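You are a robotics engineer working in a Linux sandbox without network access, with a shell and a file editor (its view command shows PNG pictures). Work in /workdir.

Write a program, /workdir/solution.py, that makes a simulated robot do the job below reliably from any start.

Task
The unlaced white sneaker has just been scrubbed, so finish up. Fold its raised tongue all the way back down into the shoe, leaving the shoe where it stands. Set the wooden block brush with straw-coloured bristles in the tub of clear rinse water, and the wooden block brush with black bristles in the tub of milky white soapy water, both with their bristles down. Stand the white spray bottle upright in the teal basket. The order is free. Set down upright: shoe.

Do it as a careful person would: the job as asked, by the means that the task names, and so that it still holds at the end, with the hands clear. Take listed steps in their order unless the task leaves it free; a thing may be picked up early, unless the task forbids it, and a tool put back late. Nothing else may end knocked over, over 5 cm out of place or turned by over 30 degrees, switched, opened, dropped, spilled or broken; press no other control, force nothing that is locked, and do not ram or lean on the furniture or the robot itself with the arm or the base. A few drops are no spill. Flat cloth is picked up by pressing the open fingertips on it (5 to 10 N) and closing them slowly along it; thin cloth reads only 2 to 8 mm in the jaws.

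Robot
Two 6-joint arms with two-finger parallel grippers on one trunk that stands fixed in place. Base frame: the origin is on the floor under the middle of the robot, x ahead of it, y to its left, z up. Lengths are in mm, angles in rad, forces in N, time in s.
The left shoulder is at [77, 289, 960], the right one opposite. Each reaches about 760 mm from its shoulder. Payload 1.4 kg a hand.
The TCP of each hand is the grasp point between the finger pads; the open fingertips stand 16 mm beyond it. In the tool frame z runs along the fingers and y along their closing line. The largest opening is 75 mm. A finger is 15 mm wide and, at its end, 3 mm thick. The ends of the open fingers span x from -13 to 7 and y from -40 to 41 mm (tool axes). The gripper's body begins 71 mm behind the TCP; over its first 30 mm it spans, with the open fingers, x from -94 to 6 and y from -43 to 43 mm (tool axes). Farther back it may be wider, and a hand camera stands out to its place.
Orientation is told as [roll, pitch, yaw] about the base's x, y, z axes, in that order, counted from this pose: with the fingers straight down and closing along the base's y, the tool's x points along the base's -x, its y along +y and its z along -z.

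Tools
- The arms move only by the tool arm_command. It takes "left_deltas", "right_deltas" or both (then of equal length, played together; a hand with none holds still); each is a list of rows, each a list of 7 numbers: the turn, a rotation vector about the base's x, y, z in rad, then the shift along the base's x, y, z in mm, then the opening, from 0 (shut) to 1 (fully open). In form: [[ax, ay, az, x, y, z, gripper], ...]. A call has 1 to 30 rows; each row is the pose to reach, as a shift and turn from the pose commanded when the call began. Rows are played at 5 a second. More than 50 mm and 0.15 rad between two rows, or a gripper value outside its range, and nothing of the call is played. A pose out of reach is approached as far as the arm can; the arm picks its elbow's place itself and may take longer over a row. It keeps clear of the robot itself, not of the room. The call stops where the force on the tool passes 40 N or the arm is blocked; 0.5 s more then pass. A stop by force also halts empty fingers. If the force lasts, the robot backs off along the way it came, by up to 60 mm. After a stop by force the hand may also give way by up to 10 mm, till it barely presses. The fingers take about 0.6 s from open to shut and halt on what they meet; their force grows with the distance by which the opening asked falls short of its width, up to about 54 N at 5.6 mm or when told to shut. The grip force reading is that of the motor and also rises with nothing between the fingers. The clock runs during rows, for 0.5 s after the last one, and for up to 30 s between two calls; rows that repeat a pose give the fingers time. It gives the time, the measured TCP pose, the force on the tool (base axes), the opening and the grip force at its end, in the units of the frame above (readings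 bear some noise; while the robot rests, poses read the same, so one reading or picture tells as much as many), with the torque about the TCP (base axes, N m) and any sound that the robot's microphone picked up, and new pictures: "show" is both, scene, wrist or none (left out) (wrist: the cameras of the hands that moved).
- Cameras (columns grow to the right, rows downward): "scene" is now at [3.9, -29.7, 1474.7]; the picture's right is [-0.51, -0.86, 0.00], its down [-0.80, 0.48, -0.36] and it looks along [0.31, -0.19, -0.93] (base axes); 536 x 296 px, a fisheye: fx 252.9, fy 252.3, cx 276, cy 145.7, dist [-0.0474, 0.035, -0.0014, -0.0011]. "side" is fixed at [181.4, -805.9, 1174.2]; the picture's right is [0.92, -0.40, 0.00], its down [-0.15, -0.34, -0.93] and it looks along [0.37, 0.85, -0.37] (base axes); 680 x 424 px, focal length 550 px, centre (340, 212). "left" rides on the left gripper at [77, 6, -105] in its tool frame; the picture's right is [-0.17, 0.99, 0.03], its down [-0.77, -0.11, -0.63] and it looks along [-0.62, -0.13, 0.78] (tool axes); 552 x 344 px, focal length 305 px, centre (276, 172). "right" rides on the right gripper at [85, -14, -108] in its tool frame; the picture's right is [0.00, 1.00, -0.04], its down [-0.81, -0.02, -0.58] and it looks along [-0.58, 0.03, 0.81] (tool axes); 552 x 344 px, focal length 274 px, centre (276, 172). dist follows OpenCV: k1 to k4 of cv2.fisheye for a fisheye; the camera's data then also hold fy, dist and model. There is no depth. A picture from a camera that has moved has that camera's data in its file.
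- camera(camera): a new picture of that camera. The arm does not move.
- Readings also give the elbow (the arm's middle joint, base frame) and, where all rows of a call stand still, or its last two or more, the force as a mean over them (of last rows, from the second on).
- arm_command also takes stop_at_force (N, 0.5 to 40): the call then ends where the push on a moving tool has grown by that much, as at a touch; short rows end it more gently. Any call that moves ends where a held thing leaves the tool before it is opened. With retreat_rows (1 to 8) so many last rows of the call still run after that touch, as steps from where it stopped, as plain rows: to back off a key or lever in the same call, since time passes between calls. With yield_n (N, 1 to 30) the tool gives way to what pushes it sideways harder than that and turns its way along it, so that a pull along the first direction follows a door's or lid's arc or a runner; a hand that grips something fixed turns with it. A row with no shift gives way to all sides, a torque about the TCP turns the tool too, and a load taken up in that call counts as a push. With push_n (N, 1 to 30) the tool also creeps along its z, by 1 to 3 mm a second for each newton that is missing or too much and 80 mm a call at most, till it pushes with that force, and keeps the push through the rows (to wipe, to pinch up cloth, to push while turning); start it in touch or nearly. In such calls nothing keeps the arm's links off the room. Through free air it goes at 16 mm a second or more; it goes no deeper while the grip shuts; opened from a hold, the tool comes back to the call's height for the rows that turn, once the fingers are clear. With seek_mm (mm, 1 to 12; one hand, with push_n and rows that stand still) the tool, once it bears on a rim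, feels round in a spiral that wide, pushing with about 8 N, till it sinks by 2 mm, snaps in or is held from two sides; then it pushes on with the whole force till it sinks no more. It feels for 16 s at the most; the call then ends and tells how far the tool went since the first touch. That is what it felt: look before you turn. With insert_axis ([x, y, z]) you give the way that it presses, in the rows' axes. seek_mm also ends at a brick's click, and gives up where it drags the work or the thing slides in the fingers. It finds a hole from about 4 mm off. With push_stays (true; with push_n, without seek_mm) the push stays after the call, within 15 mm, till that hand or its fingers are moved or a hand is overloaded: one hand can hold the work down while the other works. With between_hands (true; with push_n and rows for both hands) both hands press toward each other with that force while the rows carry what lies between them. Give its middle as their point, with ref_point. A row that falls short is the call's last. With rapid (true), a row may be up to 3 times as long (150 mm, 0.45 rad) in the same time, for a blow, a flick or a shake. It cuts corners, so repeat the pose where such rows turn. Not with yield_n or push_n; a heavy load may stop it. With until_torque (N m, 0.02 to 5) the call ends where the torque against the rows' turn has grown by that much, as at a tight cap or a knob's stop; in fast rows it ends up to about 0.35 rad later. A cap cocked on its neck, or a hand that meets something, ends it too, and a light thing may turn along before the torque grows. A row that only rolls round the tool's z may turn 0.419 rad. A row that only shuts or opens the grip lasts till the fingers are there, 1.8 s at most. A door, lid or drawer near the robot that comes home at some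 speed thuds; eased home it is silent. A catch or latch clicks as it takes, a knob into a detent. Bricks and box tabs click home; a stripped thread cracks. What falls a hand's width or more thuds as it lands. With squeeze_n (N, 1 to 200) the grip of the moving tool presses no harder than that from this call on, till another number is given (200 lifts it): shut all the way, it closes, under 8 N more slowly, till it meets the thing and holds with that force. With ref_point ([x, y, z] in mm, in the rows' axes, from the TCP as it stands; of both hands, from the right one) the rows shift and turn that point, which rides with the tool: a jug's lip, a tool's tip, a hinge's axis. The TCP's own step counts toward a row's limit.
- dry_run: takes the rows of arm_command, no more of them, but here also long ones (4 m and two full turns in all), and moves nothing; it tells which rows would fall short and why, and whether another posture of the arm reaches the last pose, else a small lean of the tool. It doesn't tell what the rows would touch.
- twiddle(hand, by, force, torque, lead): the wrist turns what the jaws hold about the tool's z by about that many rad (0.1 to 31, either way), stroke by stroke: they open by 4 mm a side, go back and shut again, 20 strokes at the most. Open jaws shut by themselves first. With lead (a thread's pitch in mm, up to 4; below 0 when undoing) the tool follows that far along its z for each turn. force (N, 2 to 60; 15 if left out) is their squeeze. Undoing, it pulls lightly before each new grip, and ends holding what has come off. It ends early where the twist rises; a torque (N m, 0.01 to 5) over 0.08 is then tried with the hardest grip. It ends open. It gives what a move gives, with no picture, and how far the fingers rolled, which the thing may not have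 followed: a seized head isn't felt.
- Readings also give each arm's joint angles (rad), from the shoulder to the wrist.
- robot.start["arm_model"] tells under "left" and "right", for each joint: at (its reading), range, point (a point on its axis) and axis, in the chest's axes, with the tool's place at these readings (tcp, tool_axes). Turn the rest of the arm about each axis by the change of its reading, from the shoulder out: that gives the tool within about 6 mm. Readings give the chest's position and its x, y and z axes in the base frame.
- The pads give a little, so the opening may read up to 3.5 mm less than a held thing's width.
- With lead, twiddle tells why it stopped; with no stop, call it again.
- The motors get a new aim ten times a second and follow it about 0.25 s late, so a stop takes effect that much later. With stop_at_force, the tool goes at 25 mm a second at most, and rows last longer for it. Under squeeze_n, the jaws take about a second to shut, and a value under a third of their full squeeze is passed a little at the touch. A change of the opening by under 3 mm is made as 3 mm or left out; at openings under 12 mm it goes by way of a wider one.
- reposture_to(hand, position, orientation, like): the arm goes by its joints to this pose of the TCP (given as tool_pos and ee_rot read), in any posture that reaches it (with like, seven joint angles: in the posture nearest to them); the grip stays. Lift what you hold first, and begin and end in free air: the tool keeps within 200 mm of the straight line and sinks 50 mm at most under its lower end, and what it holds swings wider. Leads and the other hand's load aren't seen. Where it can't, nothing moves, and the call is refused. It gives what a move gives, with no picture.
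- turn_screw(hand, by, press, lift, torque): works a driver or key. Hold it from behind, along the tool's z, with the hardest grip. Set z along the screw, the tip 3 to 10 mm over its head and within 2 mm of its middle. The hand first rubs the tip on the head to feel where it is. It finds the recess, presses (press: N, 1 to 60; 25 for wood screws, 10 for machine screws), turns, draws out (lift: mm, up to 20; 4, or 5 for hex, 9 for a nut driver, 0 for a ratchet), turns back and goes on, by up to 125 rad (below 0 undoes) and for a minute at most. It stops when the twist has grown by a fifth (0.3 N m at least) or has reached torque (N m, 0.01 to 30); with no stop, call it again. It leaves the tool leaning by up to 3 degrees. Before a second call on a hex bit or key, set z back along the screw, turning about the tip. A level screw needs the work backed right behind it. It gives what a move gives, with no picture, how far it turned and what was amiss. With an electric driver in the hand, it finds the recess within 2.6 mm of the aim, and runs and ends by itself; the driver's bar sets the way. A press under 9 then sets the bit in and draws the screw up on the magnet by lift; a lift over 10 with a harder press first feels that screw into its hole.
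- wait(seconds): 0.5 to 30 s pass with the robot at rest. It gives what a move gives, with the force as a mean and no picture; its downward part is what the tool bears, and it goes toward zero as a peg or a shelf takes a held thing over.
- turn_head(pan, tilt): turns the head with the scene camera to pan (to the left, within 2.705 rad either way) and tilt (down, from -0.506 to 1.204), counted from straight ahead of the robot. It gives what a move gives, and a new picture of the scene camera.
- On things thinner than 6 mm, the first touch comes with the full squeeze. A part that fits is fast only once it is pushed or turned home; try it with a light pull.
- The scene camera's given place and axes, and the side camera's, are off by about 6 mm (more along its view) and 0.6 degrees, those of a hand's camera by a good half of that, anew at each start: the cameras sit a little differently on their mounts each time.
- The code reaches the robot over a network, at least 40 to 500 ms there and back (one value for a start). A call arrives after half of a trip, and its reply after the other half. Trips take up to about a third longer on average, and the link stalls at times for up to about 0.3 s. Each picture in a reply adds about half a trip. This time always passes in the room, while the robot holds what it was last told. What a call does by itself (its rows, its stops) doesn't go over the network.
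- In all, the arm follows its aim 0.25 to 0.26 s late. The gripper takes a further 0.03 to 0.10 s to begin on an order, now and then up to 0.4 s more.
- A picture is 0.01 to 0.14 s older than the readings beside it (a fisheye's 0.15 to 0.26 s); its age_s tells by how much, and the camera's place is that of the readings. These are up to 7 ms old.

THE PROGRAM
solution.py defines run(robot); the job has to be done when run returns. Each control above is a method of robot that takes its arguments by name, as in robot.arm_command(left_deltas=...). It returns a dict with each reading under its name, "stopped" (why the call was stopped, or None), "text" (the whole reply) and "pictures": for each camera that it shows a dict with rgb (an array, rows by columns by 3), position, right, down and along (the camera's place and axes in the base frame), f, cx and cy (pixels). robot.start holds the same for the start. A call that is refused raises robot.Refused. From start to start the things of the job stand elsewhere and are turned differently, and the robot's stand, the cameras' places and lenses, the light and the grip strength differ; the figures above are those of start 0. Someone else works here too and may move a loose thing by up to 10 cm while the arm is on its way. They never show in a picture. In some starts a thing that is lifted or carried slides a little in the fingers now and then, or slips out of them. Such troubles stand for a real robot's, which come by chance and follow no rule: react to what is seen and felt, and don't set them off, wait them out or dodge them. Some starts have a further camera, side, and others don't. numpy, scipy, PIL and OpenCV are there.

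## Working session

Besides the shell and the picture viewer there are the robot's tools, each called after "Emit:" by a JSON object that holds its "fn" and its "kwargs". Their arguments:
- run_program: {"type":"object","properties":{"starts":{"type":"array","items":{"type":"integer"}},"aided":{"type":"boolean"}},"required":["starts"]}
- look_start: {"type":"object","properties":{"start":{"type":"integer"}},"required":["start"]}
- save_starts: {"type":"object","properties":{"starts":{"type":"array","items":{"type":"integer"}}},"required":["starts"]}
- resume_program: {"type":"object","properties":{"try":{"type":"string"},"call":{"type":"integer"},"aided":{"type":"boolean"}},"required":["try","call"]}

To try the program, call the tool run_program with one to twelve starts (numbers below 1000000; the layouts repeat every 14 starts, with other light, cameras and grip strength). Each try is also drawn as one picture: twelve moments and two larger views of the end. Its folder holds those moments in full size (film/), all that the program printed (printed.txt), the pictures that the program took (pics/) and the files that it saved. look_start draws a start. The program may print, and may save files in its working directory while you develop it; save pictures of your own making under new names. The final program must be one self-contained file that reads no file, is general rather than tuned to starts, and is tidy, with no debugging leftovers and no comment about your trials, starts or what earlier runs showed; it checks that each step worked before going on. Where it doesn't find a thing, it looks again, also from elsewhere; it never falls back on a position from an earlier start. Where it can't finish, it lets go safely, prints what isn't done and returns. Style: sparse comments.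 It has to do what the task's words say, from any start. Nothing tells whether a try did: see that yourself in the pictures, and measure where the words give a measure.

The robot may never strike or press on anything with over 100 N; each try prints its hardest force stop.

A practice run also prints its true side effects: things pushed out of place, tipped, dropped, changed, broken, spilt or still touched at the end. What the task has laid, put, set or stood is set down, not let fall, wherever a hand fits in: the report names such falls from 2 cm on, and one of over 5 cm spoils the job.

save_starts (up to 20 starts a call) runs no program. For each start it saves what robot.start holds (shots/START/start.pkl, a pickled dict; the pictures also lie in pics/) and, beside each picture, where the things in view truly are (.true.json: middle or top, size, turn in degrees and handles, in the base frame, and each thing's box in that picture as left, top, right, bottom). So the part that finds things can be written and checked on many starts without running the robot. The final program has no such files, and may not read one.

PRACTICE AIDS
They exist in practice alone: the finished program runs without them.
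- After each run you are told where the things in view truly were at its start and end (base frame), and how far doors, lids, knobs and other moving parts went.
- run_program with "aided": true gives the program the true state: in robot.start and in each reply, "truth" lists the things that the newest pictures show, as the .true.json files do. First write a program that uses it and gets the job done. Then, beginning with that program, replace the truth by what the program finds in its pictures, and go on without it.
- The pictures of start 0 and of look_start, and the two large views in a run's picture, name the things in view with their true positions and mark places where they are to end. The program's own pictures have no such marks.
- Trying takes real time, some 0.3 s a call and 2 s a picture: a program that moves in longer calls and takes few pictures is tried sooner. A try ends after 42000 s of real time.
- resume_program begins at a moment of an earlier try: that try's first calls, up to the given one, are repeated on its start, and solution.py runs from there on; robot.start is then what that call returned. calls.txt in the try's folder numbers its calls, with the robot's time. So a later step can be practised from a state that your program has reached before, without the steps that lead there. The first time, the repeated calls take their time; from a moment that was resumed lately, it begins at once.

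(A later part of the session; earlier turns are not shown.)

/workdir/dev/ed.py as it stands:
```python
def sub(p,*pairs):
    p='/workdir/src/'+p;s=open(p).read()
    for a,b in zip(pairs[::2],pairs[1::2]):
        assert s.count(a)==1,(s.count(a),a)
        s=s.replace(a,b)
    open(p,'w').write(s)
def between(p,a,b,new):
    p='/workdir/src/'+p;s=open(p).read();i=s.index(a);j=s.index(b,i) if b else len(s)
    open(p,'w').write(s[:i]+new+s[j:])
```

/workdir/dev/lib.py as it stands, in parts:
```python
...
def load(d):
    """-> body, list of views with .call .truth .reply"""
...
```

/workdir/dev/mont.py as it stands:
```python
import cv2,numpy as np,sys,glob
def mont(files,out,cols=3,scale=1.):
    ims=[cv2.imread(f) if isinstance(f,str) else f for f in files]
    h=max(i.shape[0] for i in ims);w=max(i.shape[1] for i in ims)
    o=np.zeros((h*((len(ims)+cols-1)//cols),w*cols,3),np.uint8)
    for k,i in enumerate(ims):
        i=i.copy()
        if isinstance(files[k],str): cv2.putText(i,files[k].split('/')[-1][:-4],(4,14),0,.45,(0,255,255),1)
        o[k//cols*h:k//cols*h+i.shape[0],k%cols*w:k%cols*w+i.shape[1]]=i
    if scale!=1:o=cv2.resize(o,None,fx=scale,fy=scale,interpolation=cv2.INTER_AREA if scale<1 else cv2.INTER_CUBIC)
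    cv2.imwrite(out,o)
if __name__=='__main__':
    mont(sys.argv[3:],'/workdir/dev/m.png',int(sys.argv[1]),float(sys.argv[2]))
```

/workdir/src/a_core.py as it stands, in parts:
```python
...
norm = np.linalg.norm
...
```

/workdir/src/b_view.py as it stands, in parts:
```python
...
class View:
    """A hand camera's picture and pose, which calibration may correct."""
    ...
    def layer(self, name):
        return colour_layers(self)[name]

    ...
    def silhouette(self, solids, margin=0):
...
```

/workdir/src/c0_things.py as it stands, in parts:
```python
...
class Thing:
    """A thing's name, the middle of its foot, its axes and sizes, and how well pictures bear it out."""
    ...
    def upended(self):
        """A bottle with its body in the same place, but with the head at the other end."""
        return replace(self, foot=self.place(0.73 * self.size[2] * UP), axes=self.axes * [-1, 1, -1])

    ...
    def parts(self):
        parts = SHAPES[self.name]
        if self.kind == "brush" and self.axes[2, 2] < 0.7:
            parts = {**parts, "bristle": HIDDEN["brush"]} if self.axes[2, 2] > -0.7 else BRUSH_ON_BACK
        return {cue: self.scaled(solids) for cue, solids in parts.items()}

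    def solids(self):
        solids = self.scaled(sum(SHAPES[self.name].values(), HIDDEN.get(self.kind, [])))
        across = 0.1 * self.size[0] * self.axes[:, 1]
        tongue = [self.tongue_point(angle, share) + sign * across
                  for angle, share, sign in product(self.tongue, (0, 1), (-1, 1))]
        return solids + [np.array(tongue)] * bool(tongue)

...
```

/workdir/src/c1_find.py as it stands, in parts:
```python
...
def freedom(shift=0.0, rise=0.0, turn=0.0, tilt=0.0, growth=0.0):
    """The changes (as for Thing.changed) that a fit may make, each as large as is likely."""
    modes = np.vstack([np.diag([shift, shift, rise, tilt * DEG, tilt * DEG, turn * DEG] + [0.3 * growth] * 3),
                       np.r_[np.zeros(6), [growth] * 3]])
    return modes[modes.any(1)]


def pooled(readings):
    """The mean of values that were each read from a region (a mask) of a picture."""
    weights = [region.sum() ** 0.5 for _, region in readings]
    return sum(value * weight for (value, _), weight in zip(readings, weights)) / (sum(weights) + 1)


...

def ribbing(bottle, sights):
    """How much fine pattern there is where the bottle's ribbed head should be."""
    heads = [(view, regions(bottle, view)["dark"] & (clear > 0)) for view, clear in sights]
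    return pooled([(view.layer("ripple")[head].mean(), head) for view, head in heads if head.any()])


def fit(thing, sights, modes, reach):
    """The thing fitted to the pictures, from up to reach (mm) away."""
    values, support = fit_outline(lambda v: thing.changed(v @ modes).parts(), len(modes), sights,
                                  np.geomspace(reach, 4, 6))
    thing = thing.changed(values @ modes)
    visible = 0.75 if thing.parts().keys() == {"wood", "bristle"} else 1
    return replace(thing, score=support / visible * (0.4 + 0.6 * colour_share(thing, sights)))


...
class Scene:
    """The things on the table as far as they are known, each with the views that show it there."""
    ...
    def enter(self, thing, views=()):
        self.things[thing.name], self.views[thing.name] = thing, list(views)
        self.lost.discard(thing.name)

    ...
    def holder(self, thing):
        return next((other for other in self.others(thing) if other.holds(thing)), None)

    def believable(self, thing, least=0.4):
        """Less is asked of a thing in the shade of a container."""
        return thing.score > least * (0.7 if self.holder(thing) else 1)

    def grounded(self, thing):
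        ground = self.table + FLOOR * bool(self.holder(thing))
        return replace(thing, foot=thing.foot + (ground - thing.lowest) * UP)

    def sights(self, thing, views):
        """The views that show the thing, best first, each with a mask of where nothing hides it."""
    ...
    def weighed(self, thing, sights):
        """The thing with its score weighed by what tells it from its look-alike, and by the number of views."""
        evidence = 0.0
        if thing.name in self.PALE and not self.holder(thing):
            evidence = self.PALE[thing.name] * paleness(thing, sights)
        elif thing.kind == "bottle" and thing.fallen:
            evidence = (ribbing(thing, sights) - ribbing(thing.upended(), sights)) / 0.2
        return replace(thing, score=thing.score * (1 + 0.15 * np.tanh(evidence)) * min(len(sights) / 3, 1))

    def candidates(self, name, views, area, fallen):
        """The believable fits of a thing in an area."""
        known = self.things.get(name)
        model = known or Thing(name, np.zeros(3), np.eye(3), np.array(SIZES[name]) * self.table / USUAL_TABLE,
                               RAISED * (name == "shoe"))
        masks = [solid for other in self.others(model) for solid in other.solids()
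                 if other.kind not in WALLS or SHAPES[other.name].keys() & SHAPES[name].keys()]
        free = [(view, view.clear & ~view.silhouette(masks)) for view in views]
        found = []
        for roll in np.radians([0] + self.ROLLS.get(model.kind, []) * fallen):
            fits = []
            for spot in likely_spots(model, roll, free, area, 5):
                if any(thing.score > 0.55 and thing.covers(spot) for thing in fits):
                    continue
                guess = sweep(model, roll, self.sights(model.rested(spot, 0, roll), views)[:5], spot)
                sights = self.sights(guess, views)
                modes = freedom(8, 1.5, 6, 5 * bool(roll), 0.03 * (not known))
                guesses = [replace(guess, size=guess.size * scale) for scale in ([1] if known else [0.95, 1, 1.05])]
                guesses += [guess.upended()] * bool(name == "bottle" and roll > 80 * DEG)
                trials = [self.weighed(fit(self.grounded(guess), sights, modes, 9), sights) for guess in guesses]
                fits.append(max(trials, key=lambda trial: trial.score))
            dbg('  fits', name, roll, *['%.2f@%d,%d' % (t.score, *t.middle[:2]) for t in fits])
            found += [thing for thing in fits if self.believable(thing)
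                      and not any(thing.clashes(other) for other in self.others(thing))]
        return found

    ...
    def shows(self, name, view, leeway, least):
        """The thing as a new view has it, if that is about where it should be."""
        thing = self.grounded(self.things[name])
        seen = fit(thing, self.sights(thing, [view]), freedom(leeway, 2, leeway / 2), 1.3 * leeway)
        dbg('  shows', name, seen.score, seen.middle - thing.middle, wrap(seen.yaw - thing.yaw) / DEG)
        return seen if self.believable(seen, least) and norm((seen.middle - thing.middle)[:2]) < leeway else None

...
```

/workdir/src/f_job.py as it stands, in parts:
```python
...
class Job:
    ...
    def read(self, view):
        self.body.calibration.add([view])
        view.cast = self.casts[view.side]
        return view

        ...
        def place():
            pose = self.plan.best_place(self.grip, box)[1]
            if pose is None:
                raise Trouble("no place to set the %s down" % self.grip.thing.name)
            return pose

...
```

```bash
cd /workdir && cat src/d_robot.py src/e_plan.py
```

```text
# ---------------------------------------------------------------- the robot

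class Body:
    """Moves the arms in calibrated poses and takes pictures."""

    STAND_EDGE = (162, 852)  # x and z of the top front edge of the robot's stand

    def __init__(self, robot):
        self.robot, self.reply = robot, robot.start
        self.chains = {side: Chain(robot.start, side) for side in SIDES}
        self.calibration = Calibration(self.chains)
        self.opening = {side: min(self.width(side), OPENING) for side in SIDES}
        self.commanded = {side: read_pose(self.reply, side) for side in SIDES}

    def pose(self, side):
        return self.calibration.true_pose(side, *read_pose(self.reply, side))

    def width(self, side):
        return self.reply[side + "_gripper_width"]

    def force(self, side):
        return np.array(self.reply[side + "_ft_force"], float)

    def solve(self, side, point, axes):
        """Joint angles for a pose, and the room left to their limits and to the robot's own body."""
        chain, (point, axes) = self.chains[side], self.calibration.reading_for(side, point, axes)
        q, room = chain.inverse(point, axes)
        shoulder, _, wrist, _ = chain.joints(q)
        centres = np.vstack([point + HAND_BODY[:, :3] @ axes.T, wrist])
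        gaps = norm(np.maximum(centres[:, ::2] - self.STAND_EDGE, 0), axis=1) - np.r_[HAND_BODY[:, 3], 54]
        return q, min(room, gaps.min(), norm(point + axes @ CAMERA - shoulder) - 70)

    def swing(self, side, start, goal, count=16):
        """Poses from start to goal with all joints turning evenly."""
        first, last = self.solve(side, *start)[0], self.solve(side, *goal)[0]
        return [self.calibration.true_pose(side, *self.chains[side].forward(q))
                for q in np.linspace(first, last, count + 1)[1:]]

    def command(self, side, poses, **options):
        """Sends poses, given as readings; tells whether nothing stopped the arm."""
        point, axes = self.commanded[side]
        rows = [[*map(float, np.r_[rotvec(b @ axes.T), a - point, self.opening[side] / OPENING])] for a, b in poses]
        self.reply = self.robot.arm_command(**{side + "_deltas": rows}, **options)
        cut_short = self.reply["stopped"] or "out of reach" in self.reply["text"]
        self.commanded[side] = read_pose(self.reply, side) if cut_short else poses[-1]
        return not self.reply["stopped"]

    def follow(self, side, poses, speed=170, **options):
        """Goes through the poses at an even pace (mm/s); tells whether nothing stopped the arm."""
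        poses = [self.commanded[side]] + [self.calibration.reading_for(side, *p) for p in poses]
        legs = [(b[0] - a[0], rotvec(b[1] @ a[1].T)) for a, b in zip(poses, poses[1:])]
        marks = np.r_[0, np.cumsum([max(norm(shift), 280 * norm(turn), 1e-6) for shift, turn in legs])]
        count = int(np.ceil(marks[-1] * 5 / speed))
        steps = np.r_[0.4, np.ones(count - 1), 0.45, 0.15, 0]
        path = []
        for place in np.interp(np.cumsum(steps) / count * marks[-1], marks, np.arange(len(marks))):
            leg = min(int(place), len(legs) - 1)
            (point, axes), (shift, turn) = poses[leg], legs[leg]
            path.append((point + shift * (place - leg), rot(turn * (place - leg)) @ axes))
        return all(self.command(side, path[first:first + 30], **options) for first in range(0, len(path), 30))

    def settle(self, side, point):
        """Takes out what the soft joints have left of a move, sideways."""
        for _ in range(2):
            miss = (point - self.pose(side)[0]) * [1, 1, 0]
            if norm(miss) > 2:
                self.command(side, [shifted(self.commanded[side], 0.8 * miss)] * 2)

    def jaws(self, side, opening, **options):
        self.opening[side] = np.clip(opening, 0, OPENING)
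        self.command(side, [self.commanded[side]] * 3, **options)

    def arm_solids(self, side):
        point, axes = read_pose(self.reply, side)
        chain = self.chains[side]
        joints = np.vstack([chain.joints(chain.inverse(point, axes)[0]), point + axes @ [-44, 0, -110]])
        ball = np.vstack([np.eye(3), -np.eye(3), 0.6 * np.array(list(product((-1, 1), repeat=3)))])
        links = [np.vstack([a + 58 * ball, b + 58 * ball]) for a, b in zip(joints, joints[1:])]
        camera = np.vstack([joints[-1] + 25 * ball, point + axes @ CAMERA + 32 * ball])
        return links + [camera] + [point + solid @ axes.T for solid in hand_solids(self.width(side))]

    def hand_view(self, side):
        point, axes = read_pose(self.reply, side)
        view = View(self.robot.camera(camera=side)["pictures"][side], side, (point, axes))
        view.clear[view.silhouette([point + s @ axes.T for s in hand_solids(self.width(side))], 13)] = 0
        for other in SIDES.keys() - {side}:
            view.clear[view.silhouette(self.arm_solids(other), 15)] = 0
        return view


# ---------------------------------------------------------------- planning

@dataclass(eq=False)
class Grip:
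    """A way to hold a thing: the tool's pose in the thing's own frame."""
    side: str
    thing: Thing
    point: np.ndarray
    axes: np.ndarray
    opening: float = OPENING

    @classmethod
    def at(cls, side, thing, pose, opening=OPENING):
        return cls(side, thing, thing.local(pose[0]), thing.axes.T @ pose[1], opening)

    @property
    def width(self):
        return self.thing.size[abs(self.axes[:, 1]).argmax()]

    def pose(self, thing):
        return thing.place(self.point), thing.axes @ self.axes

    def carried(self, pose):
        axes = pose[1] @ self.axes.T
        return replace(self.thing, foot=pose[0] - axes @ self.point, axes=axes)

    def squared(self):
        """The grip once the fingers have centred the thing and laid themselves flat on it."""
        across = self.axes[:, 1] * [1, 1, 0] if self.thing.kind == "bottle" else np.round(self.axes[:, 1])
        across /= norm(across)
        off_centre = (self.point - self.thing.size[2] / 2 * UP) @ across
        return replace(self, point=self.point - off_centre * across,
                       axes=rot(np.cross(self.axes[:, 1], across)) @ self.axes)

    def balls(self):
        return self.carried((np.zeros(3), np.eye(3))).balls()

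    def approach(self, thing):
        """Poses on the way in: well over the thing, with the fingertips nearly at it, and the grasp."""
        pose = self.pose(thing)
        back = UP - pose[1][:, 2]
        tall = thing.kind == "bottle" and not thing.fallen
        return [shifted(pose, back / norm(back) * far) for far in ((115, 50, 0) if tall else (75, 36, 0))]


class Planner:
    """Chooses poses and ways for the hands among the known things."""

    def __init__(self, body, scene):
        self.body, self.scene = body, scene
        self.tried = []

    def reach(self, side, poses):
        return min(self.body.solve(side, *pose)[1] for pose in poses)

    def bearing(self, side, point):
        x, y, _ = point - self.body.chains[side].base
        return np.arctan2(y, x)

    def staleness(self, pose):
        """A cost for poses like those that were tried before."""
        return sum(8 * np.exp(-apart(pose, other) / 25) for other in self.tried)

    def within_reach(self, side, pose):
        """The pose, leaning outward and drawn in as far as the arm needs."""
        bearing = self.bearing(side, pose[0])
        for step in range(14):
            eased = (pose[0] - 3 * step * heading(bearing),
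                     rot(heading(bearing - np.pi / 2) * 2.5 * step * DEG) @ pose[1])
            if self.reach(side, [eased]) > 7:
                break
        return eased

    def station(self, side, radius, inward, tilt=0.0, twist=0.0):
        """A pose high over the table; angles in degrees, toward the robot's middle."""
        base, sign = self.body.chains[side].base, -SIDES[side] * DEG
        return (base + radius * heading(sign * inward) + 65 * UP,
                aim(sign * inward, tilt * DEG) @ rot([0, 0, -sign * twist]))

    def route(self, side, goal, balls):
        """The lowest way to the goal that keeps well clear of all things."""
        start, best = self.body.pose(side), (-np.inf,)
        for level in min(start[0][2], goal[0][2]) + np.arange(0, 300, 25):
            over = [self.within_reach(side, shifted(p, (level - p[0][2]) * UP)) if level > p[0][2] else p
                    for p in (start, goal)]
            path = [start] + line(start, over[0]) + self.body.swing(side, *over, 24) + line(over[1], goal)
            gaps = np.minimum(self.scene.gaps(path, balls), self.scene.height(path, balls))
            points = np.array([point for point, _ in path])
            needed = np.minimum.reduce([gaps[0] + 0.2 * np.maximum(norm(points - points[0], axis=1) - 50, 0),
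                                        gaps[-1] + 0.2 * np.maximum(norm(points - points[-1], axis=1) - 30, 0),
                                        np.full(len(path), 28)])
            spare = (gaps - needed).min()
            if spare > best[0] + 1:
                best = spare, path[1:], gaps.min() - min(gaps[0], gaps[-1], 6)
            if spare > -3:
                break
        if best[0] < -3: dbg('  route', side, best[0], best[2], level - self.scene.table)
        if best[2] < -4:
            raise Trouble("no free way for the hand")
        return best[1]

    def viewpoint(self, side, target, distance, bearing, slant):
        """A pose for a picture of the target, as nearly as may be along that bearing and slant."""
        outward, wish, ranked = self.bearing(side, target), aim(bearing, slant)[:, 2], []
        for yaw, tilt, roll in product(range(-100, 101, 20), range(-10, 41, 10), (-30, -15, 0, 15, 30)):
            axes = aim(outward + yaw * DEG, tilt * DEG, roll * DEG)
            sight = axes @ [-0.41, 0, 0.91]
            for extra in (0, 40, 90):
                cost = norm(sight - wish) + abs(wrap(outward + yaw * DEG - bearing)) * 0.1 + extra / 300
                ranked.append((cost, (target - (distance + extra) * sight - axes @ [84, 0, -107], axes)))
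        balls = hand_balls(OPENING)
        for _, pose in sorted(ranked, key=lambda entry: entry[0]):
            if norm(pose[0][:2]) > 300 and self.reach(side, [pose]) > 8:
                if self.scene.gaps([pose], balls) > 30 and self.scene.height([pose], balls) > 125:
                    return pose
        raise Trouble("no place to look from")

    def bottle_grips(self, side, bottle):
        """Ways to take the bottle, each with a cost and with a key that it shares with its mirror images."""
        height = bottle.size[2]
        tilts = np.r_[-135:-44:15, 30:136:15] if bottle.fallen else np.r_[15:51:5]
        for yaw, tilt in product(np.arange(0, 360, 15) * DEG, tilts * DEG):
            axes = aim(yaw, tilt)
            clear_of_button = 1 - (62 - 8 * abs(np.sin(tilt))) / np.cos(tilt) / height
            for share in [np.clip(clear_of_button, 0.56, 0.63)] if abs(tilt) < 80 * DEG else (0.2, 0.4, 0.56):
                grip = Grip(side, bottle, share * height * UP + 4 * axes[:, 0], axes)
                pose = grip.pose(bottle)
                twist, skew = self.body.solve(side, *pose)[0][5], abs(pose[1][2, 1])
                cost = 2 * abs(twist) + 8 * abs(abs(tilt) - 35 * DEG) + 30 * skew + 4 * (share < 0.3)
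                if skew < 0.6:
                    yield grip, cost, (tilt, share, yaw * bottle.fallen)

    def brush_grips(self, side, brush):
        length, width, height = brush.size
        spares = (34, 0), (22, 0), (14, 0), (22, -16), (22, 16)
        ways = product(brush.yaw + np.array([0, np.pi]), np.r_[-5, 5, 15:51:5] * DEG, (0, 0.1, 0.2, 0.3), spares)
        for yaw, tilt, back, (spare, skew) in ways:
            point = brush.middle + (0.42 if brush.fallen else 0.3) * height * UP - back * length * heading(yaw)
            grip = Grip.at(side, brush, (point, aim(yaw, tilt, skew * DEG)), min(width + spare, OPENING))
            cost = 110 * back ** 2 + 8 * abs(tilt - 25 * DEG) + (34 - spare) ** 2 / 50 + abs(skew)
            yield grip, cost, (tilt, back, yaw * brush.fallen)

    def places_in(self, box, grip):
        """Tool poses that set the held thing down in a container, each with its merit."""
        thing, side = grip.thing, grip.side
        own, outward = np.arctan2(-grip.axes[1, 0], -grip.axes[0, 0]), self.bearing(side, box.foot)
        if thing.kind == "bottle":
            ways = product(product((-0.2, -0.1, 0, 0.1, 0.2), (-0.12, 0, 0.12)), range(-30, 31, 15), [0])
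            along, hand, enough = outward, hand_balls(grip.width + 16), 20
        else:
            ways = product(product((-0.07, -0.035, 0, 0.035, 0.07), [0]), range(-14, 15, 7), (0, 5, 10))
            along, hand, enough = outward + wrap(box.yaw - outward, np.pi), hand_balls(grip.width + 8), 12
        found = []
        for shares, turn, lean in ways:
            point, axes = grip.pose(thing.rested(box.place(np.r_[box.size[:2] * shares, FLOOR]), along + turn * DEG - own))
            pose = point, axes @ rot([0, -lean * DEG, 0])
            reach = self.reach(side, [pose, shifted(pose, 0.6 * box.size[2] * UP)])
            if reach > 4:
                found.append((min(reach, 14) / 3 - lean / 2 - abs(turn) / 30 - 5 * norm(shares), pose))
        if not found:
            return []
        poses = [shifted(pose, z * UP) for _, pose in found for z in (0, 25)]
        gaps = np.minimum(self.scene.gaps(poses, hand, thing.name), self.scene.height(poses, HAND_BODY) - 5)
        walls = self.scene.gaps(poses[::2], grip.balls(), thing.name)
        return [(merit + min(gap, enough) + min(wall, enough) - self.staleness(pose), pose)
                for (merit, pose), gap, wall in zip(found, np.minimum(gaps[::2], gaps[1::2]), walls)
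                if min(gap, wall) > -2]

    def places_on_table(self, grip):
        """The same for free spots on the table.

        A fallen brush is put on an edge, from which it settles a quarter turn on.
        A fallen bottle that cannot be stood up is laid with its head toward the arm.
        """
        thing, side, hand = grip.thing, grip.side, hand_balls(grip.width + 10)
        if not thing.fallen or thing.kind == "bottle":
            rolls = [0] + [90] * bool(thing.fallen)
        else:
            rolls = [-112, 112] if thing.axes[2, 2] < -0.7 else [22 * np.sign(thing.axes[2, 1])]
        found = []
        for roll, spot in product(rolls, self.scene.free_spots(thing)[:50]):
            for yaw in np.arange(0, 360, 15) * DEG:
                placed = thing.rested(spot, yaw, roll * DEG)
                pose, balls = grip.pose(placed), np.vstack([hand, grip.balls()])
                lift = max(6 - self.scene.height([pose], hand)[0], 0)
                if lift > (18 if roll else 3) or self.body.chains[side].inverse(*pose)[1] < 6:
                    continue
                way = [shifted(pose, lift * UP), shifted(pose, 50 * UP), shifted(pose, -40 * pose[1][:, 2])]
                reach, gap = self.reach(side, way), self.scene.gaps(way, balls, thing.name).min()
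                if reach > 6 and gap > 12:
                    head_away = (roll == 90) * (2 + placed.axes[:, 2] @ heading(self.bearing(side, spot)))
                    merit = min(gap, 25) + min(reach, 30) / 3 - lift - 20 * head_away
                    found.append((merit - norm(spot - thing.middle) / 30 - self.staleness(pose), way[0]))
            if len(found) > 20:
                break
        return found

    def best_place(self, grip, box):
        places = self.places_in(box, grip) if box else self.places_on_table(grip)
        return max(places, key=lambda place: place[0], default=(-np.inf, None))

    def best_grip(self, thing, box, room):
        """A grip with so much room round the hand, for bringing a thing into a container or else to a free spot."""
        grips = self.bottle_grips if thing.kind == "bottle" else self.brush_grips
        options, merits, best = [], {}, (-np.inf, None)
        for side in SIDES:
            for grip, cost, key in grips(side, thing):
                way = grip.approach(thing)
                reach = self.reach(side, way)
                if reach > 4:
                    hand = hand_balls(grip.opening)
                    gap = self.scene.gaps(line(way[0], way[-1]), hand, thing.name).min()
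                    if gap > room and self.scene.height(way, hand).min() > 3:
                        merit = min(gap, 18) + min(reach, 14) / 3 - cost - self.staleness(way[-1])
                        options.append((merit, grip, (side, key)))
        for merit, grip, key in sorted(options, key=lambda option: -option[0]):
            if key not in merits:
                merits[key] = self.best_place(grip.squared(), box)[0]
            if merit + merits[key] > best[0]:
                best = merit + merits[key], grip
                info = grip.side, np.round(key[1], 2), grip.opening - grip.width, merit, merits[key]  #dbg
                if not box:
                    break
        dbg('grip', thing.name, box and box.name, best[0], *(info if best[1] else ()))
        return best[1]

    def fold_way(self, shoe):
        """The hand, and its poses as the shut fingertips lead the tongue down along its arc."""
        inset = 0.25 * TONGUE_LENGTH * shoe.size[0]
        tips = [shoe.tongue_point(angle) - inset * UP if angle + TONGUE_SLOPE > np.pi / 2
                else shoe.tongue_point(angle, 0.75) for angle in np.linspace(max(RAISED), 0, 13)]
        tips = [tips[0] + 50 * UP - 40 * shoe.axes[:, 0], tips[0] - 25 * shoe.axes[:, 0]] + tips
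        options = []
        for side, turn, tilt in product(SIDES, np.arange(-60, 61, 15) * DEG, np.arange(30, 66, 5) * DEG):
            axes = aim(shoe.yaw + turn, tilt)
            way = [(tip - axes @ [-10, 0, 15], axes) for tip in tips]
            reach, gap = self.reach(side, way), self.scene.gaps(way, hand_balls(12), "shoe").min()
            if reach > 4 and gap > 5:
                cost = 15 * abs(turn) + 15 * abs(tilt - 45 * DEG) + 40 * max(40 * DEG - tilt, 0) + self.staleness(way[-1])
                options.append((min(reach, 15) + min(gap, 25) - cost, side, way))
        if not options:
            raise DeadEnd("no hand can get at the tongue")
        return max(options, key=lambda option: option[0])[1:]
```

```bash
cd /workdir && cat src/f_job.py dev/harness.py dev/sabotage.py; cat dev/s.sh dev/ed.py
```

```text
# ---------------------------------------------------------------- the job

HOMES = {"bottle": "basket", "straw brush": "rinse tub", "black brush": "soapy tub"}
STATIONS = ((210, -20, 3, 20), (230, 25, 3, -25), (290, 50, 4, -35), (340, 15, 8, -15),
            (420, 28, 14, -32), (410, -8, 14, 28), (370, 5, 12, 85), (330, -15, 8, 60))
WORK_AREA = (510, 0), (320, 560)
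SQUEEZE = 40


class Job:

    def __init__(self, robot):
        self.body = Body(robot)
        self.scene = Scene(self.body.calibration)
        self.plan = Planner(self.body, self.scene)
        self.casts, self.grip, self.active, self.folds = {}, None, None, 0
        self.asides = cycle((0, -18, 9, -9))
        self.mishaps = Trouble, robot.Refused

    def move(self, side, poses, speed):
        if not self.body.follow(side, poses, speed):
            raise Trouble(self.body.reply["stopped"])

    def ease(self, side, pose):
        """Lowers the hand slowly to a pose close to things."""
        self.move(side, [shifted(pose, -3 * UP)], 60)
        dbg('  miss', self.body.pose(side)[0] - pose[0], apart(self.body.pose(side), pose))
        miss = self.body.pose(side)[0] - pose[0]
        if miss[2] > 12 or norm(miss[:2]) > 16:
            raise Trouble("something holds the hand back")
        self.body.settle(side, pose[0])

    def travel(self, side, goal, speed=170):
        if self.active not in (side, None):
            self.park()
        self.active = side
        balls = np.vstack([hand_balls(self.body.opening[side])] + ([self.grip.balls()] if self.grip else []))
        for _ in range(3):
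            self.move(side, self.plan.route(side, goal, balls), speed)
            if apart(self.body.pose(side), goal) < 20:
                return
        raise Trouble("the hand does not get to its place")

    def park(self):
        if self.active:
            self.travel(self.active, self.plan.station(self.active, 260, -55, 3))
            self.active = None

    def picture_from(self, side, pose):
        self.travel(side, pose)
        if self.body.opening[side] < OPENING:
            self.body.jaws(side, OPENING)
        return self.body.hand_view(side)

    def read(self, view):
        self.body.calibration.add([view])
        view.cast = self.casts[view.side]
        return view

    def look_at(self, target, distance, turn=0.0, slant=25 * DEG):
        side = "left" if target[1] > 0 else "right"
        pose = self.plan.viewpoint(side, target, distance, self.plan.bearing(side, target) + turn, slant)
        return self.read(self.picture_from(side, pose))

    def tour(self):
        """Pictures of the whole table, from other places each time."""
        aside = next(self.asides)
        return [self.picture_from(side, self.plan.station(side, radius, inward + aside, tilt, twist - aside))
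                for side in SIDES for radius, inward, tilt, twist in STATIONS]

    def calibrate(self):
        for side in SIDES:
            self.active, pose = side, self.body.pose(side)
            rise = max(self.plan.station(side, 0, 0)[0][2] - pose[0][2], 0)
            self.move(side, [self.plan.within_reach(side, p) for p in line(pose, shifted(pose, rise * UP), 8)], 90)
            self.park()
        views = self.tour()
        self.body.calibration.begin(views)
        self.casts = {side: colour_cast([view for view in views if view.side == side]) for side in SIDES}
        for view in views:
            view.cast = self.casts[view.side]
        return views

    def survey(self):
        """Looks over the table; tells whether all things are known."""
        again = bool(self.casts)
        views = [self.read(view) for view in self.tour()] if again else self.calibrate()
        for names in KINDS.values():
            if not all(name in self.scene.things for name in names):
                self.scene.find(names, views, *WORK_AREA, fallen=again)
        self.tell('survey')  #dbg
        return self.scene.things.keys() == SIZES.keys()

    def locate(self, name):
        """Looks at a thing anew; if it is not where it was, seeks it nearby and then all over the table."""
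        if name not in self.scene.things:
            self.survey()
            if name not in self.scene.things:
                raise DeadEnd("the %s was not found" % name)
        thing = self.scene.things[name]
        distance = 230 + thing.size.max() / 3
        views = [self.look_at(thing.middle, distance)]
        if name in self.scene.lost or not self.scene.confirm(name, views[0], 8 if self.scene.views[name] else 14):
            self.scene.lost.add(name)
            views += [self.look_at(thing.middle, distance + 60, turn, 35 * DEG) for turn in (-1.2, 0, 1.2)]
            if not self.scene.find_again(name, views, 200):
                views += [self.read(view) for view in self.tour()]
                if not self.scene.find_again(name, views, 360):
                    raise DeadEnd("the %s was not found again" % name)
        self.tell(name)  #dbg
        return self.scene.things[name]

    def expect(self, side, name, refine=False):
        """Checks from where the hand is that a thing has not been moved."""
        view = self.read(self.body.hand_view(side))
        if not (self.scene.confirm(name, view, 10, 0.35) if refine else self.scene.shows(name, view, 12, 0.25)):
            self.scene.lost.add(name)
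            raise Trouble("the %s is not where it was" % name)

    def holding(self):
        stop = self.body.reply["stopped"] or ""
        return "left the tool" not in stop and abs(self.body.width(self.grip.side) - self.grip.width) < 8

    def pick(self, grip):
        side, name = grip.side, grip.thing.name
        self.body.opening[side] = grip.opening
        hover = grip.approach(grip.thing)[0]
        self.travel(side, hover)
        self.expect(side, name, refine=True)
        thing = self.scene.things[name]
        try:
            for pose in grip.approach(thing)[1:]:
                self.ease(side, pose)
                self.expect(side, name)
            if apart(self.body.pose(side), pose) > 9:
                raise Trouble("the hand does not get to the %s" % name)
            self.tell(name)  #dbg
            self.body.jaws(side, 0, squeeze_n=SQUEEZE)
            self.grip = Grip.at(side, thing, self.body.pose(side)).squared()
            del self.scene.things[name]
            if not self.holding():
                raise Trouble("the fingers did not close on the %s" % name)
        except self.mishaps:
            self.plan.tried.append(grip.pose(thing))
            if not self.grip:
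                self.body.follow(side, [hover], 70)
            raise

    def check_load(self, box):
        """Looks whether the held thing has slid in the fingers, and whether its container is still below."""
        grip, view = self.grip, self.body.hand_view(self.grip.side)
        clear = view.clear.copy()
        view.clear[view.silhouette(grip.carried(self.body.pose(grip.side)).solids(), 25)] = 0
        self.read(view)
        if box and self.scene.sights(box, [view]) and not self.scene.shows(box.name, view, 20, 0.15):
            self.scene.lost.add(box.name)
            raise Trouble("the %s is not where it was" % box.name)
        point, axes = self.body.pose(grip.side)
        thing, modes = grip.carried((point, axes)), np.zeros((4, 9))
        modes[:3, :3] = axes.T * [[5], [1], [5]]
        modes[3, :6] = 4 * DEG * np.r_[np.cross(axes[:, 1], thing.middle - point), axes[:, 1]]
        seen = fit(thing, [(view, clear)], modes, 12)
        dbg('  load', seen.score, seen.middle - thing.middle, rotvec(seen.axes @ thing.axes.T) @ axes[:, 1] / DEG)
        if seen.score > 0.4 and apart((seen.middle, seen.axes), (thing.middle, thing.axes)) > 7:
            self.grip = replace(Grip.at(grip.side, seen, (point, axes)), thing=grip.thing)

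    def press_down(self, side, lowest):
        """Lowers the hand in small steps until it no longer follows; gives the height it has got to."""
        def lag():
            return read_pose(self.body.reply, side)[0][2] - self.body.commanded[side][0][2]

        limit = np.clip(lag(), 0, 7) + 7
        while lag() < limit and self.body.pose(side)[0][2] - lag() > lowest:
            if not self.body.command(side, [shifted(self.body.commanded[side], -4 * UP)] * 2):
                break
            lowest += 0.5
        return self.body.pose(side)[0][2]

    def set_down(self, box):
        """Carries the held thing into a container, or without one to a free spot on the table."""
        side, depth = self.grip.side, box.size[2] if box else 20

        def place():
            pose = self.plan.best_place(self.grip, box)[1]
            if pose is None:
                raise Trouble("no place to set the %s down" % self.grip.thing.name)
            return pose

        over = self.plan.within_reach(side, shifted(place(), (depth + 26) * UP))
        self.travel(side, over, 110)
        if not self.holding():
            raise Trouble("the %s slipped out" % self.grip.thing.name)
        self.check_load(box)
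        pose = place()
        try:
            for height in (0.6 * depth + 13, 15):
                self.ease(side, shifted(pose, height * UP))
            room = self.scene.height([pose], HAND_BODY)[0]
            rest = self.press_down(side, pose[0][2] - min(room, 28)) - pose[0][2]
            dbg('  rest', rest)
            if rest > 14 or not self.holding():
                raise Trouble("the %s did not come down as it should" % self.grip.thing.name)
        except self.mishaps:
            self.plan.tried.append(pose)
            raise
        self.let_go()
        out = shifted(pose, 0.6 * depth * UP if box else -40 * pose[1][:, 2])
        self.move(side, [out, over if box else shifted(out, 40 * UP)], 70)

    def let_go(self):
        grip, self.grip = self.grip, None
        thing = grip.carried(self.body.pose(grip.side))
        roll = np.round(np.arctan2(thing.axes[2, 1], thing.axes[2, 2]) / (np.pi / 2)) * np.pi / 2
        self.scene.enter(self.scene.grounded(thing.rested(thing.middle, thing.yaw, roll)))
        self.body.jaws(grip.side, grip.width + (20 if thing.kind == "bottle" else 12))

    def recover(self):
        """After a mishap: sets down what is still held, and opens the hand."""
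        for _ in range(3):
            if self.grip and self.holding():
                with suppress(*self.mishaps):
                    self.set_down(None)
        if self.grip:
            side, name = self.grip.side, self.grip.thing.name
            if self.holding():
                self.press_down(side, self.scene.table)
            self.let_go()
            self.scene.lost.add(name)
            self.body.follow(side, [self.plan.within_reach(side, shifted(self.body.pose(side), 60 * UP))], 70)

    def deliver(self, name):
        """Tells whether the thing stands in its container; if not, makes the next move toward that."""
        home, things = HOMES[name], self.scene.things
        if not (name in things and home in things and things[home].holds(things[name])):
            self.locate(home)
        thing, box = self.locate(name), things[home]
        if box.holds(thing) and not thing.fallen:
            return True
        for room, target in product((8, 1), [box] * (thing.kind == "bottle" or not thing.fallen) + [None]):
            grip = self.plan.best_grip(thing, target, room)
            if grip:
                self.pick(grip)
                self.set_down(target)
                return False
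        raise DeadEnd("no hand can take the %s" % name)

    def tongue_down(self, shoe):
        """Looks across the shoe, until all the upper part of the tongue's arc has been seen to be empty."""
        arc = np.array([[shoe.tongue_point(angle, share) for share in np.linspace(0.6, 0.8, 5)]
                        for angle in np.arange(30, 121, 5) * DEG])
        white = 1.0
        for slant, side in product((45, 30), ("right", "left")):
            bearing = shoe.yaw - SIDES[side] * np.sign(np.cos(shoe.yaw)) * np.pi / 2
            pose = self.plan.viewpoint(side, shoe.tongue_point(50 * DEG, 0.5), 290, bearing, slant * DEG)
            view = self.read(self.picture_from(side, pose))
            hidden = 1 - view.sample(view.clear, arc)
            white = np.minimum(white, np.maximum(view.sample(view.layer("white look"), arc), hidden))
            dbg('  tongue', side, slant, (white.mean(1) * 9).astype(int))
            if white.mean(1).max() < 0.7:
                return True
        return False

    def fold(self):
        """Tells whether the tongue is down; if not, folds it."""
        shoe = self.locate("shoe")
        if shoe.tongue == FOLDED:
            if self.tongue_down(shoe):
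                return True
            shoe.tongue = RAISED
        if self.folds == 3:
            raise DeadEnd("the tongue does not seem to stay down")
        if PROBE: self.tongue_down(shoe)  #dbg
        side, way = self.plan.fold_way(shoe)
        self.body.opening[side] = 12
        self.travel(side, way[0])
        self.move(side, way[1:2], 70)
        self.expect(side, "shoe")
        self.plan.tried.append(way[-1])
        self.folds += 1
        self.move(side, way[2:], 50)
        rest = self.press_down(side, way[-1][0][2] - 30) - way[-1][0][2]
        dbg('  rest', rest)
        self.move(side, [self.plan.within_reach(side, shifted(way[-1], 60 * UP))], 70)
        if rest > 18:
            raise Trouble("the tongue did not go all the way down")
        shoe.tongue = FOLDED
        return False

    def achieve(self, step, tries):
        """Repeats a step until it finds its work done; gives None, or else what stands in the way."""
        reason = "it did not work out"
        for _ in range(tries):
            try:
                if step():
                    return None
            except self.mishaps as mishap:
                dbg('MISHAP', mishap)
                reason = str(mishap)
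                with suppress(*self.mishaps):
                    self.recover()
                if isinstance(mishap, DeadEnd):
                    break
        return reason

    def tell(self, what):  #dbg
        tell(self, what)  #dbg


def run(robot):
    job = Job(robot)
    job.achieve(job.survey, 3)
    steps = {"the bottle in the basket": partial(job.deliver, "bottle"), "the tongue folded down": job.fold}
    for name in ("straw brush", "black brush"):
        steps["the %s in the %s" % (name, HOMES[name])] = partial(job.deliver, name)
    for repeat in range(3):
        reasons = {goal: job.achieve(step, 7) for goal, step in steps.items()}
        if repeat and not any(reasons.values()):
            break
    with suppress(*job.mishaps):
        job.park()
    for goal, reason in reasons.items():
        if reason:
            print("Not done: %s (%s)." % (goal, reason))

# ---- development harness
import pickle, time, traceback, zlib
np.set_printoptions(precision=1,suppress=True,linewidth=220)
_LOG=[];PROBE=False
def dbg(*a):
    open('dbg.txt','a').write(' '.join(('%.2f'%x if isinstance(x,(float,np.floating)) else str(x)) for x in a)+'\n')
class Recorder:
    def __init__(s,robot):
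        s._r=robot;s.start=robot.start;s.Refused=robot.Refused;_LOG.append(('start',{},robot.start));s.truth={}
        s._t(robot.start)
    def _t(s,r):
        for t in r.get('truth') or []: s.truth[t['name']]=t
    def __getattr__(s,name):
        f=getattr(s._r,name)
        def call(**kw):
            r=f(**kw);_LOG.append((name,kw,r));s._t(r)
            if name=='arm_command':
                for h in('left','right'):
                    if h+'_deltas' in kw:
                        extra=[l[:200] for l in r['text'].split('\n') if not l.startswith(('left_','right_','chest','head','clock')) and 'joints allow' not in l]
                        dbg('   #%d'%(len(_LOG)-1),h[0],len(kw[h+'_deltas']),'d',np.array(kw[h+'_deltas'][-1][3:6]),'at',np.array(r[h+'_tool_pos']),'F',np.array(r[h+'_ft_force']),'w',r[h+'_gripper_width'],r[h+'_grip_force'],*extra)
            else: dbg('   #%d'%(len(_LOG)-1),name,*kw.values())
            return r
        return call
NAMES=(('shoe', 'shoe', 'unlaced white sneaker'), ('straw brush', 'brush', 'pale shoe brush'), ('black brush', 'brush', 'black bristle brush'),
  ('rinse tub', 'tub', 'rinse water box'), ('soapy tub', 'tub', 'soapy water box'), ('bottle', 'bottle', 'shoe cleaner bottle'), ('basket', 'basket', 'teal basket'))
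def true_thing(T,name):
    kind,key=[(k,q) for n,k,q in NAMES if n==name][0];t=T[key];size=np.array(t['size']);yaw=t['yaw']*DEG
    if 'tub' in name: size=size[[1,0,2]];yaw+=np.pi/2
    if name=='shoe': yaw+=np.pi
    if name=='bottle': size[2]*=1.204
    return Thing(name,np.r_[t['centre'][:2],t['foot_top_z'][0]],rot([0,0,yaw]),size)
def diff(a,t):
    per={'shoe':2*np.pi,'bottle':1e-6}.get(a.kind,np.pi)
    return np.r_[a.foot[:2]-t.foot[:2],a.top[2]-t.top[2],wrap(a.yaw-t.yaw,per)/DEG,a.size-t.size]
def tell(job,what):
    T=job.body.robot.truth
    for n,t in job.scene.things.items():
        if what in('survey',n):
            try: e=diff(t,true_thing(T,n))
            except KeyError: e=''
            dbg('AT',n,t.score,t.middle,t.yaw/DEG,'roll %.0f'%(np.arctan2(t.axes[2,1],t.axes[2,2])/DEG),'table %.1f'%job.scene.table,e)
    c=job.body.calibration
    pickle.dump((c.state,[v.error for v in c.views],{n:vars(t) for n,t in job.scene.things.items()}),open('state_%s.pkl'%('survey' if what=='survey' else 'end'),'wb'))
_run=run
def run(robot):
    t=time.process_time()
    try: _run(Recorder(robot))
    except Exception:
        dbg("CRASH",traceback.format_exc()[-600:])
    finally:
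        dbg('cpu',time.process_time()-t)
        pickle.dump(_LOG,open('log.pkl','wb'))
# ---- practice only: lets things fall, to exercise the recovery
_set_down=Job.set_down;_done=set()
def _sab(self,box):
    g=self.grip;n=g.thing.name;side=g.side
    if n in _done or n not in VICTIMS: return _set_down(self,box)
    _done.add(n);rng=np.random.default_rng(int(abs(sum(self.body.robot.start['left_tool_pos']))*1000)+len(_done)+SEED)
    p=self.body.pose(side)
    if n=='bottle' or rng.random()<CARRY:
        over=self.plan.within_reach(side,shifted(self.plan.best_place(g,box)[1],(box.size[2]+26)*UP))
        way=self.plan.route(side,over,np.vstack([hand_balls(0),g.balls()]));f=rng.uniform(*SHARE)
        self.move(side,way[:max(int(len(way)*f),1)],110);dbg('SABOTAGE',n,f,g.carried(self.body.pose(side)).foot)
        if n=='bottle':
            p=self.body.pose(side);self.move(side,[(p[0],p[1]@rot([0,rng.choice([-1,1])*LEAN*DEG,0]))],110)
    else:
        a=rng.uniform(45,65)*DEG;ax=g.thing.axes[:,0]
        c=[(p[0]+rng.uniform(70,100)*UP,rot(ax*s*a)@p[1]) for s in(1,-1)]
        q=max(c,key=lambda q:min(self.plan.reach(side,[q]),self.scene.gaps([q],hand_balls(75))[0]))
        self.move(side,[(q[0],p[1]),q],110);dbg('SABOTAGE',n,a/DEG)
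    self.body.jaws(side,g.width+15);self.body.jaws(side,0)
    raise Trouble('sabotage')
Job.set_down=_sab
for d in "$@"; do echo "== $d"; cat $d/printed.txt; grep -v "^   #\|^AT\|^  fits\|^  shows\|^  load\|^  rest\|^  tongue\|^  miss" $d/dbg.txt | cut -c1-150; done
def sub(p,*pairs):
    p='/workdir/src/'+p;s=open(p).read()
    for a,b in zip(pairs[::2],pairs[1::2]):
        assert s.count(a)==1,(s.count(a),a)
        s=s.replace(a,b)
    open(p,'w').write(s)
def between(p,a,b,new):
    p='/workdir/src/'+p;s=open(p).read();i=s.index(a);j=s.index(b,i) if b else len(s)
    open(p,'w').write(s[:i]+new+s[j:])
```

```bash
cd /workdir && cat dev/v3.py; cat dev/lib.py; ls runs | tail -40; df -h /workdir | tail -1
```

```text
exec(open('/workdir/dev/lib.py').read())
from types import SimpleNamespace
R=[]
for d,n,x,T,st in pickle.load(open('dev/intub.pkl','rb')):
    v=View.__new__(View);v.__dict__=x;S=Scene(SimpleNamespace(table=st[0]))
    for t in T.values(): S.enter(Thing(**t))
    t=S.things[n];sg=S.sights(t,[v]);u=fit(S.grounded(t),sg,freedom(8,2,4),10)
    reg=regions(u,v)['wood']
    R.append((u.score,colour_share(u,sg),v.layer('bristle look')[reg].mean(),d[5:],n,cv2.getRectSubPix(v.rgb[...,::-1].copy(),(150,170),tuple(v.project(t.middle)))))
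R.sort(key=lambda r:r[0])
for r in R[:16]: print('%.2f %.2f %.2f'%r[:3],*r[3:5])
print(np.sort([r[2] for r in R])[-8:]*10)
mont([r[-1] for r in R[:12]],'dev/m.png',6,1.4)
def back(t,v):
    face=v.silhouette([t.place(np.array(list(product((-.4,.4),(-.3,.3),[1])))*t.size)])&(v.clear>0)
    return v.layer('ripple')[face].mean() if face.sum()>20 else np.nan
o=[]
for d,n,x,T,st in pickle.load(open('dev/intub.pkl','rb')):
    v=View.__new__(View);v.__dict__=x;o.append((round(float(back(Thing(**T[n]),v)),2),d[-3:],n[0]))
print(sorted(o)[-8:])
for d in sorted(glob.glob('runs/016*'))[:8]+['runs/018_start136']:
    b,V,L=load(d);st,E,T=pickle.load(open(d+('/state_survey.pkl' if '016' in d else '/state_end.pkl'),'rb'));o=[]
    cast={h:colour_cast([x for x in V[:16] if x.side==h]) for h in SIDES}
    for v,e in zip(V,E):
        v.correct(e);v.cast=cast[v.side]
        if '016' in d or v.call>157: o.append(back(Thing(**T['black brush']),v))
    print(d,[round(float(x),2) for x in o if x==x])
import glob,pickle,time,sys,os
for _f in sorted(glob.glob('/workdir/src/*.py')): exec(compile(open(_f).read(),_f,'exec'))
np.set_printoptions(precision=1,suppress=True,linewidth=220)
def dbg(*a): pass
sys.path.insert(0,'/workdir/dev')
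from mont import mont
NAMES=(('shoe', 'shoe', 'unlaced white sneaker'), ('straw brush', 'brush', 'pale shoe brush'), ('black brush', 'brush', 'black bristle brush'),
  ('rinse tub', 'tub', 'rinse water box'), ('soapy tub', 'tub', 'soapy water box'), ('bottle', 'bottle', 'shoe cleaner bottle'), ('basket', 'basket', 'teal basket'))
class Fake:
    def __init__(s,start): s.start=start
    def camera(s,**k): return s.r
    turn_head=camera
def load(d):
    """-> body, list of views with .call .truth .reply"""
    L=pickle.load(open(d+'/log.pkl','rb'))
    f=Fake(L[0][2]);b=Body(f);T={}
    for n,kw,r in L[::-1]:
        for t in r.get('truth') or []: T[t['name']]=t
    V=[]
    for i,(n,kw,r) in enumerate(L):
        T=dict(T)
        for t in r.get('truth') or []: T[t['name']]=t
        f.r=r
        if n=='camera' and kw['camera'] in SIDES: v=b.hand_view(kw['camera']);v.w=b.width(v.side);v.rgb=r['pictures'][v.side]['rgb'];v.grip=b.reply[v.side+'_grip_force']
        else:
            if n!='camera': b.reply=r
            continue
        v.call,v.truth=i,T;V.append(v)
    return b,V,L
def table_of(T): return T['unlaced white sneaker']['foot_top_z'][0]
def cached(d,which=1):
    b,V,L=load(d);st,E=pickle.load(open(d+'/cal.pkl','rb'))[which]
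    b.calibration.state=st;V=V[:len(E)]
    for v,e in zip(V,E): v.correct(e)
    return b,V
def coloured(d,which=1,n=10):
    b,V=cached(d,which)
    cast={h:colour_cast([v for v in V[:n] if v.side==h]) for h in SIDES}
    for v in V: v.cast=cast[v.side]
    return b,V
def draw(v,parts,S=1,im=None,col=(0,255,0)):
    if im is None: im=cv2.resize(v.rgb[...,::-1],None,fx=S,fy=S,interpolation=cv2.INTER_CUBIC)
    for solids in parts.values():
        if ((np.vstack(solids)-v.origin)@v.axes[:,2]).min()<10: continue
        B,N=v.outline(solids,2)
        for x,y in (v.project(B@np.vstack(solids))+.5)*S-.5:
            if abs(x)+abs(y)<9999: cv2.circle(im,(int(round(x)),int(round(y))),0,col,-1)
    return im
def true_thing(T,name):
    kind,key=[(k,q) for n,k,q in NAMES if n==name][0];t=T[key];size=np.array(t['size']);yaw=t['yaw']*DEG
    if 'tub' in name: size=size[[1,0,2]];yaw+=np.pi/2
    if name=='shoe': yaw+=np.pi
    if name=='bottle': size[2]*=1.204
    return Thing(name,np.r_[t['centre'][:2],t['foot_top_z'][0]],rot([0,0,yaw]),size)
def diff(a,t):
    per={'shoe':2*np.pi,'bottle':1e-6}.get(a.kind,np.pi)
    return np.r_[a.foot[:2]-t.foot[:2],a.top[2]-t.top[2],wrap(a.yaw-t.yaw,per)/DEG,a.size-t.size]
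def replay(d,which='end'):
    """-> body, scene, coloured views of a run of the full program"""
    b,V,L=load(d);st,E,T=pickle.load(open(d+'/state_%s.pkl'%which,'rb'));c=b.calibration;c.state=st
    if which=='survey': V=V[:len(E)]
    for i,v in enumerate(V): v.correct(E[i] if i<len(E) else c.camera_modes(v)@st[c.SLOTS[v.side]])
    S=Scene(c);S.things={n:Thing(**t) for n,t in T.items()};S.views={n:[] for n in T}
    S.cast={h:colour_cast([v for v in V[:16] if v.side==h]) for h in SIDES}
    return b,S,V
def tint(S,views):
    for v in views: v.cast=S.cast[v.side]
    return views
def sets():
    for key,(n,vs,things,table) in pickle.load(open('/workdir/dev/sets.pkl','rb')).items():
        V=[]
        for x in vs: v=View.__new__(View);v.__dict__.update(x);V.append(v)
        S=Scene(SimpleNamespace(table=table));S.things={m:Thing(**t) for m,t in things.items()};S.views={m:[] for m in things}
        yield key,n,S,V,{m:V[-1].truth[k] for m,_,k in NAMES}
010_start4
010_start9
011_start0
011_start2
011_start3
012_start0
012_start2
012_start3
013_start0
013_start2
013_start3
014_start3
015_start100
015_start101
015_start102
015_start103
015_start104
015_start105
015_start106
016_start100
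016_start101
016_start103
016_start105
016_start106
016_start107
016_start108
016_start109
016_start110
016_start111
016_start112
016_start113
017_start114
017_start115
017_start120
018_start129
018_start130
018_start131
018_start134
018_start136
018_start137
/dev/vda        252G  5.2G   76G   7% /
```

```bash
cd /workdir && cat > /tmp/e.py <<'EOF'
exec(open('/workdir/dev/ed.py').read())
between('c1_find.py','def ribbing(','def fit(thing','''def pattern(solids, sights):
    """How much fine pattern, as of ribs or bristles, the pictures show on the solids."""
    masks = [(view, view.silhouette(solids) & (clear > 0)) for view, clear in sights]
    return pooled([(view.layer("ripple")[mask].mean(), mask) for view, mask in masks if mask.any()])


''')
between('c1_find.py','    def believable(','    def grounded(','''    def believable(self, thing, sights, least=0.4):
        """Less is asked of a thing in the shade of a container, but an upright brush there must show a smooth back."""
        if not self.holder(thing):
            return thing.score > least
        back = thing.place(thing.size * list(product((-0.4, 0.4), (-0.3, 0.3), [1])))
        return thing.score > 0.7 * least and (thing.kind != "brush" or thing.fallen or pattern([back], sights) < 0.1)

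''')
sub('c1_find.py','''            evidence = (ribbing(thing, sights) - ribbing(thing.upended(), sights)) / 0.2
''','''            head, foot = (pattern(bottle.parts()["dark"], sights) for bottle in (thing, thing.upended()))
            evidence = (head - foot) / 0.2
''','if self.believable(thing)\n','if self.believable(thing, sights)\n')
EOF
grep -n "believable" src/*.py
```

```text
src/c1_find.py:191:    def believable(self, thing, least=0.4):
src/c1_find.py:227:        """The believable fits of a thing in an area."""
src/c1_find.py:248:            found += [thing for thing in fits if self.believable(thing)
src/c1_find.py:276:        return seen if self.believable(seen, least) and norm((seen.middle - thing.middle)[:2]) < leeway else None
```

```bash
cd /workdir && cp -r src /tmp/src_bak5 && sed -i "s/'if self.believable(thing, sights)\\\\n'/'if self.believable(thing, self.sights(thing, views))\\\\n'/" /tmp/e.py && cat >> /tmp/e.py <<'EOF'
sub('c1_find.py','''        seen = fit(thing, self.sights(thing, [view]), freedom(leeway, 2, leeway / 2), 1.3 * leeway)
''','''        sights = self.sights(thing, [view])
        seen = fit(thing, sights, freedom(leeway, 2, leeway / 2), 1.3 * leeway)
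''','''        return seen if self.believable(seen, least) and norm((seen.middle - thing.middle)[:2]) < leeway else None
''','''        near = norm((seen.middle - thing.middle)[:2]) < leeway
        return seen if near and self.believable(seen, sights, least) else None
''')
sub('f_job.py','self.mishaps = Trouble, robot.Refused','self.mishaps = Trouble, robot.Refused, ValueError, cv2.error')
EOF
python3 /tmp/e.py && grep -n "believable" src/*.py && cat > dev/v4.py <<'EOF'
exec(open('/workdir/dev/lib.py').read())
from types import SimpleNamespace
o=[]
for d,n,x,T,st in pickle.load(open('dev/intub.pkl','rb')):
    v=View.__new__(View);v.__dict__=x;S=Scene(SimpleNamespace(table=st[0]))
    for t in T.values(): S.enter(Thing(**t))
    t=S.things[n];sg=S.sights(t,[v]);u=fit(S.grounded(t),sg,freedom(8,2,4),10)
    back=u.place(u.size * list(product((-0.4, 0.4), (-0.3, 0.3), [1])))
    o.append((round(float(pattern([back],sg)),2),round(float(u.score),2),bool(S.shows(n,v,14,.4)),d[-3:],n[0]))
print(len(o),sum(x[2] for x in o),sorted(o)[-8:])
EOF
python3 dev/v4.py
```

```text
src/c1_find.py:191:    def believable(self, thing, sights, least=0.4):
src/c1_find.py:231:        """The believable fits of a thing in an area."""
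src/c1_find.py:252:            found += [thing for thing in fits if self.believable(thing, self.sights(thing, views))
src/c1_find.py:282:        return seen if near and self.believable(seen, sights, least) else None
46 45 [(-0.01, 0.79, True, '102', 'b'), (-0.01, 0.8, True, '107', 's'), (-0.0, 0.52, True, '115', 'b'), (-0.0, 0.54, True, '115', 's'), (-0.0, 0.55, True, '102', 's'), (-0.0, 0.64, True, '113', 's'), (-0.0, 0.78, True, '103', 'b'), (0.2, 0.32, False, '136', 'b')]
```

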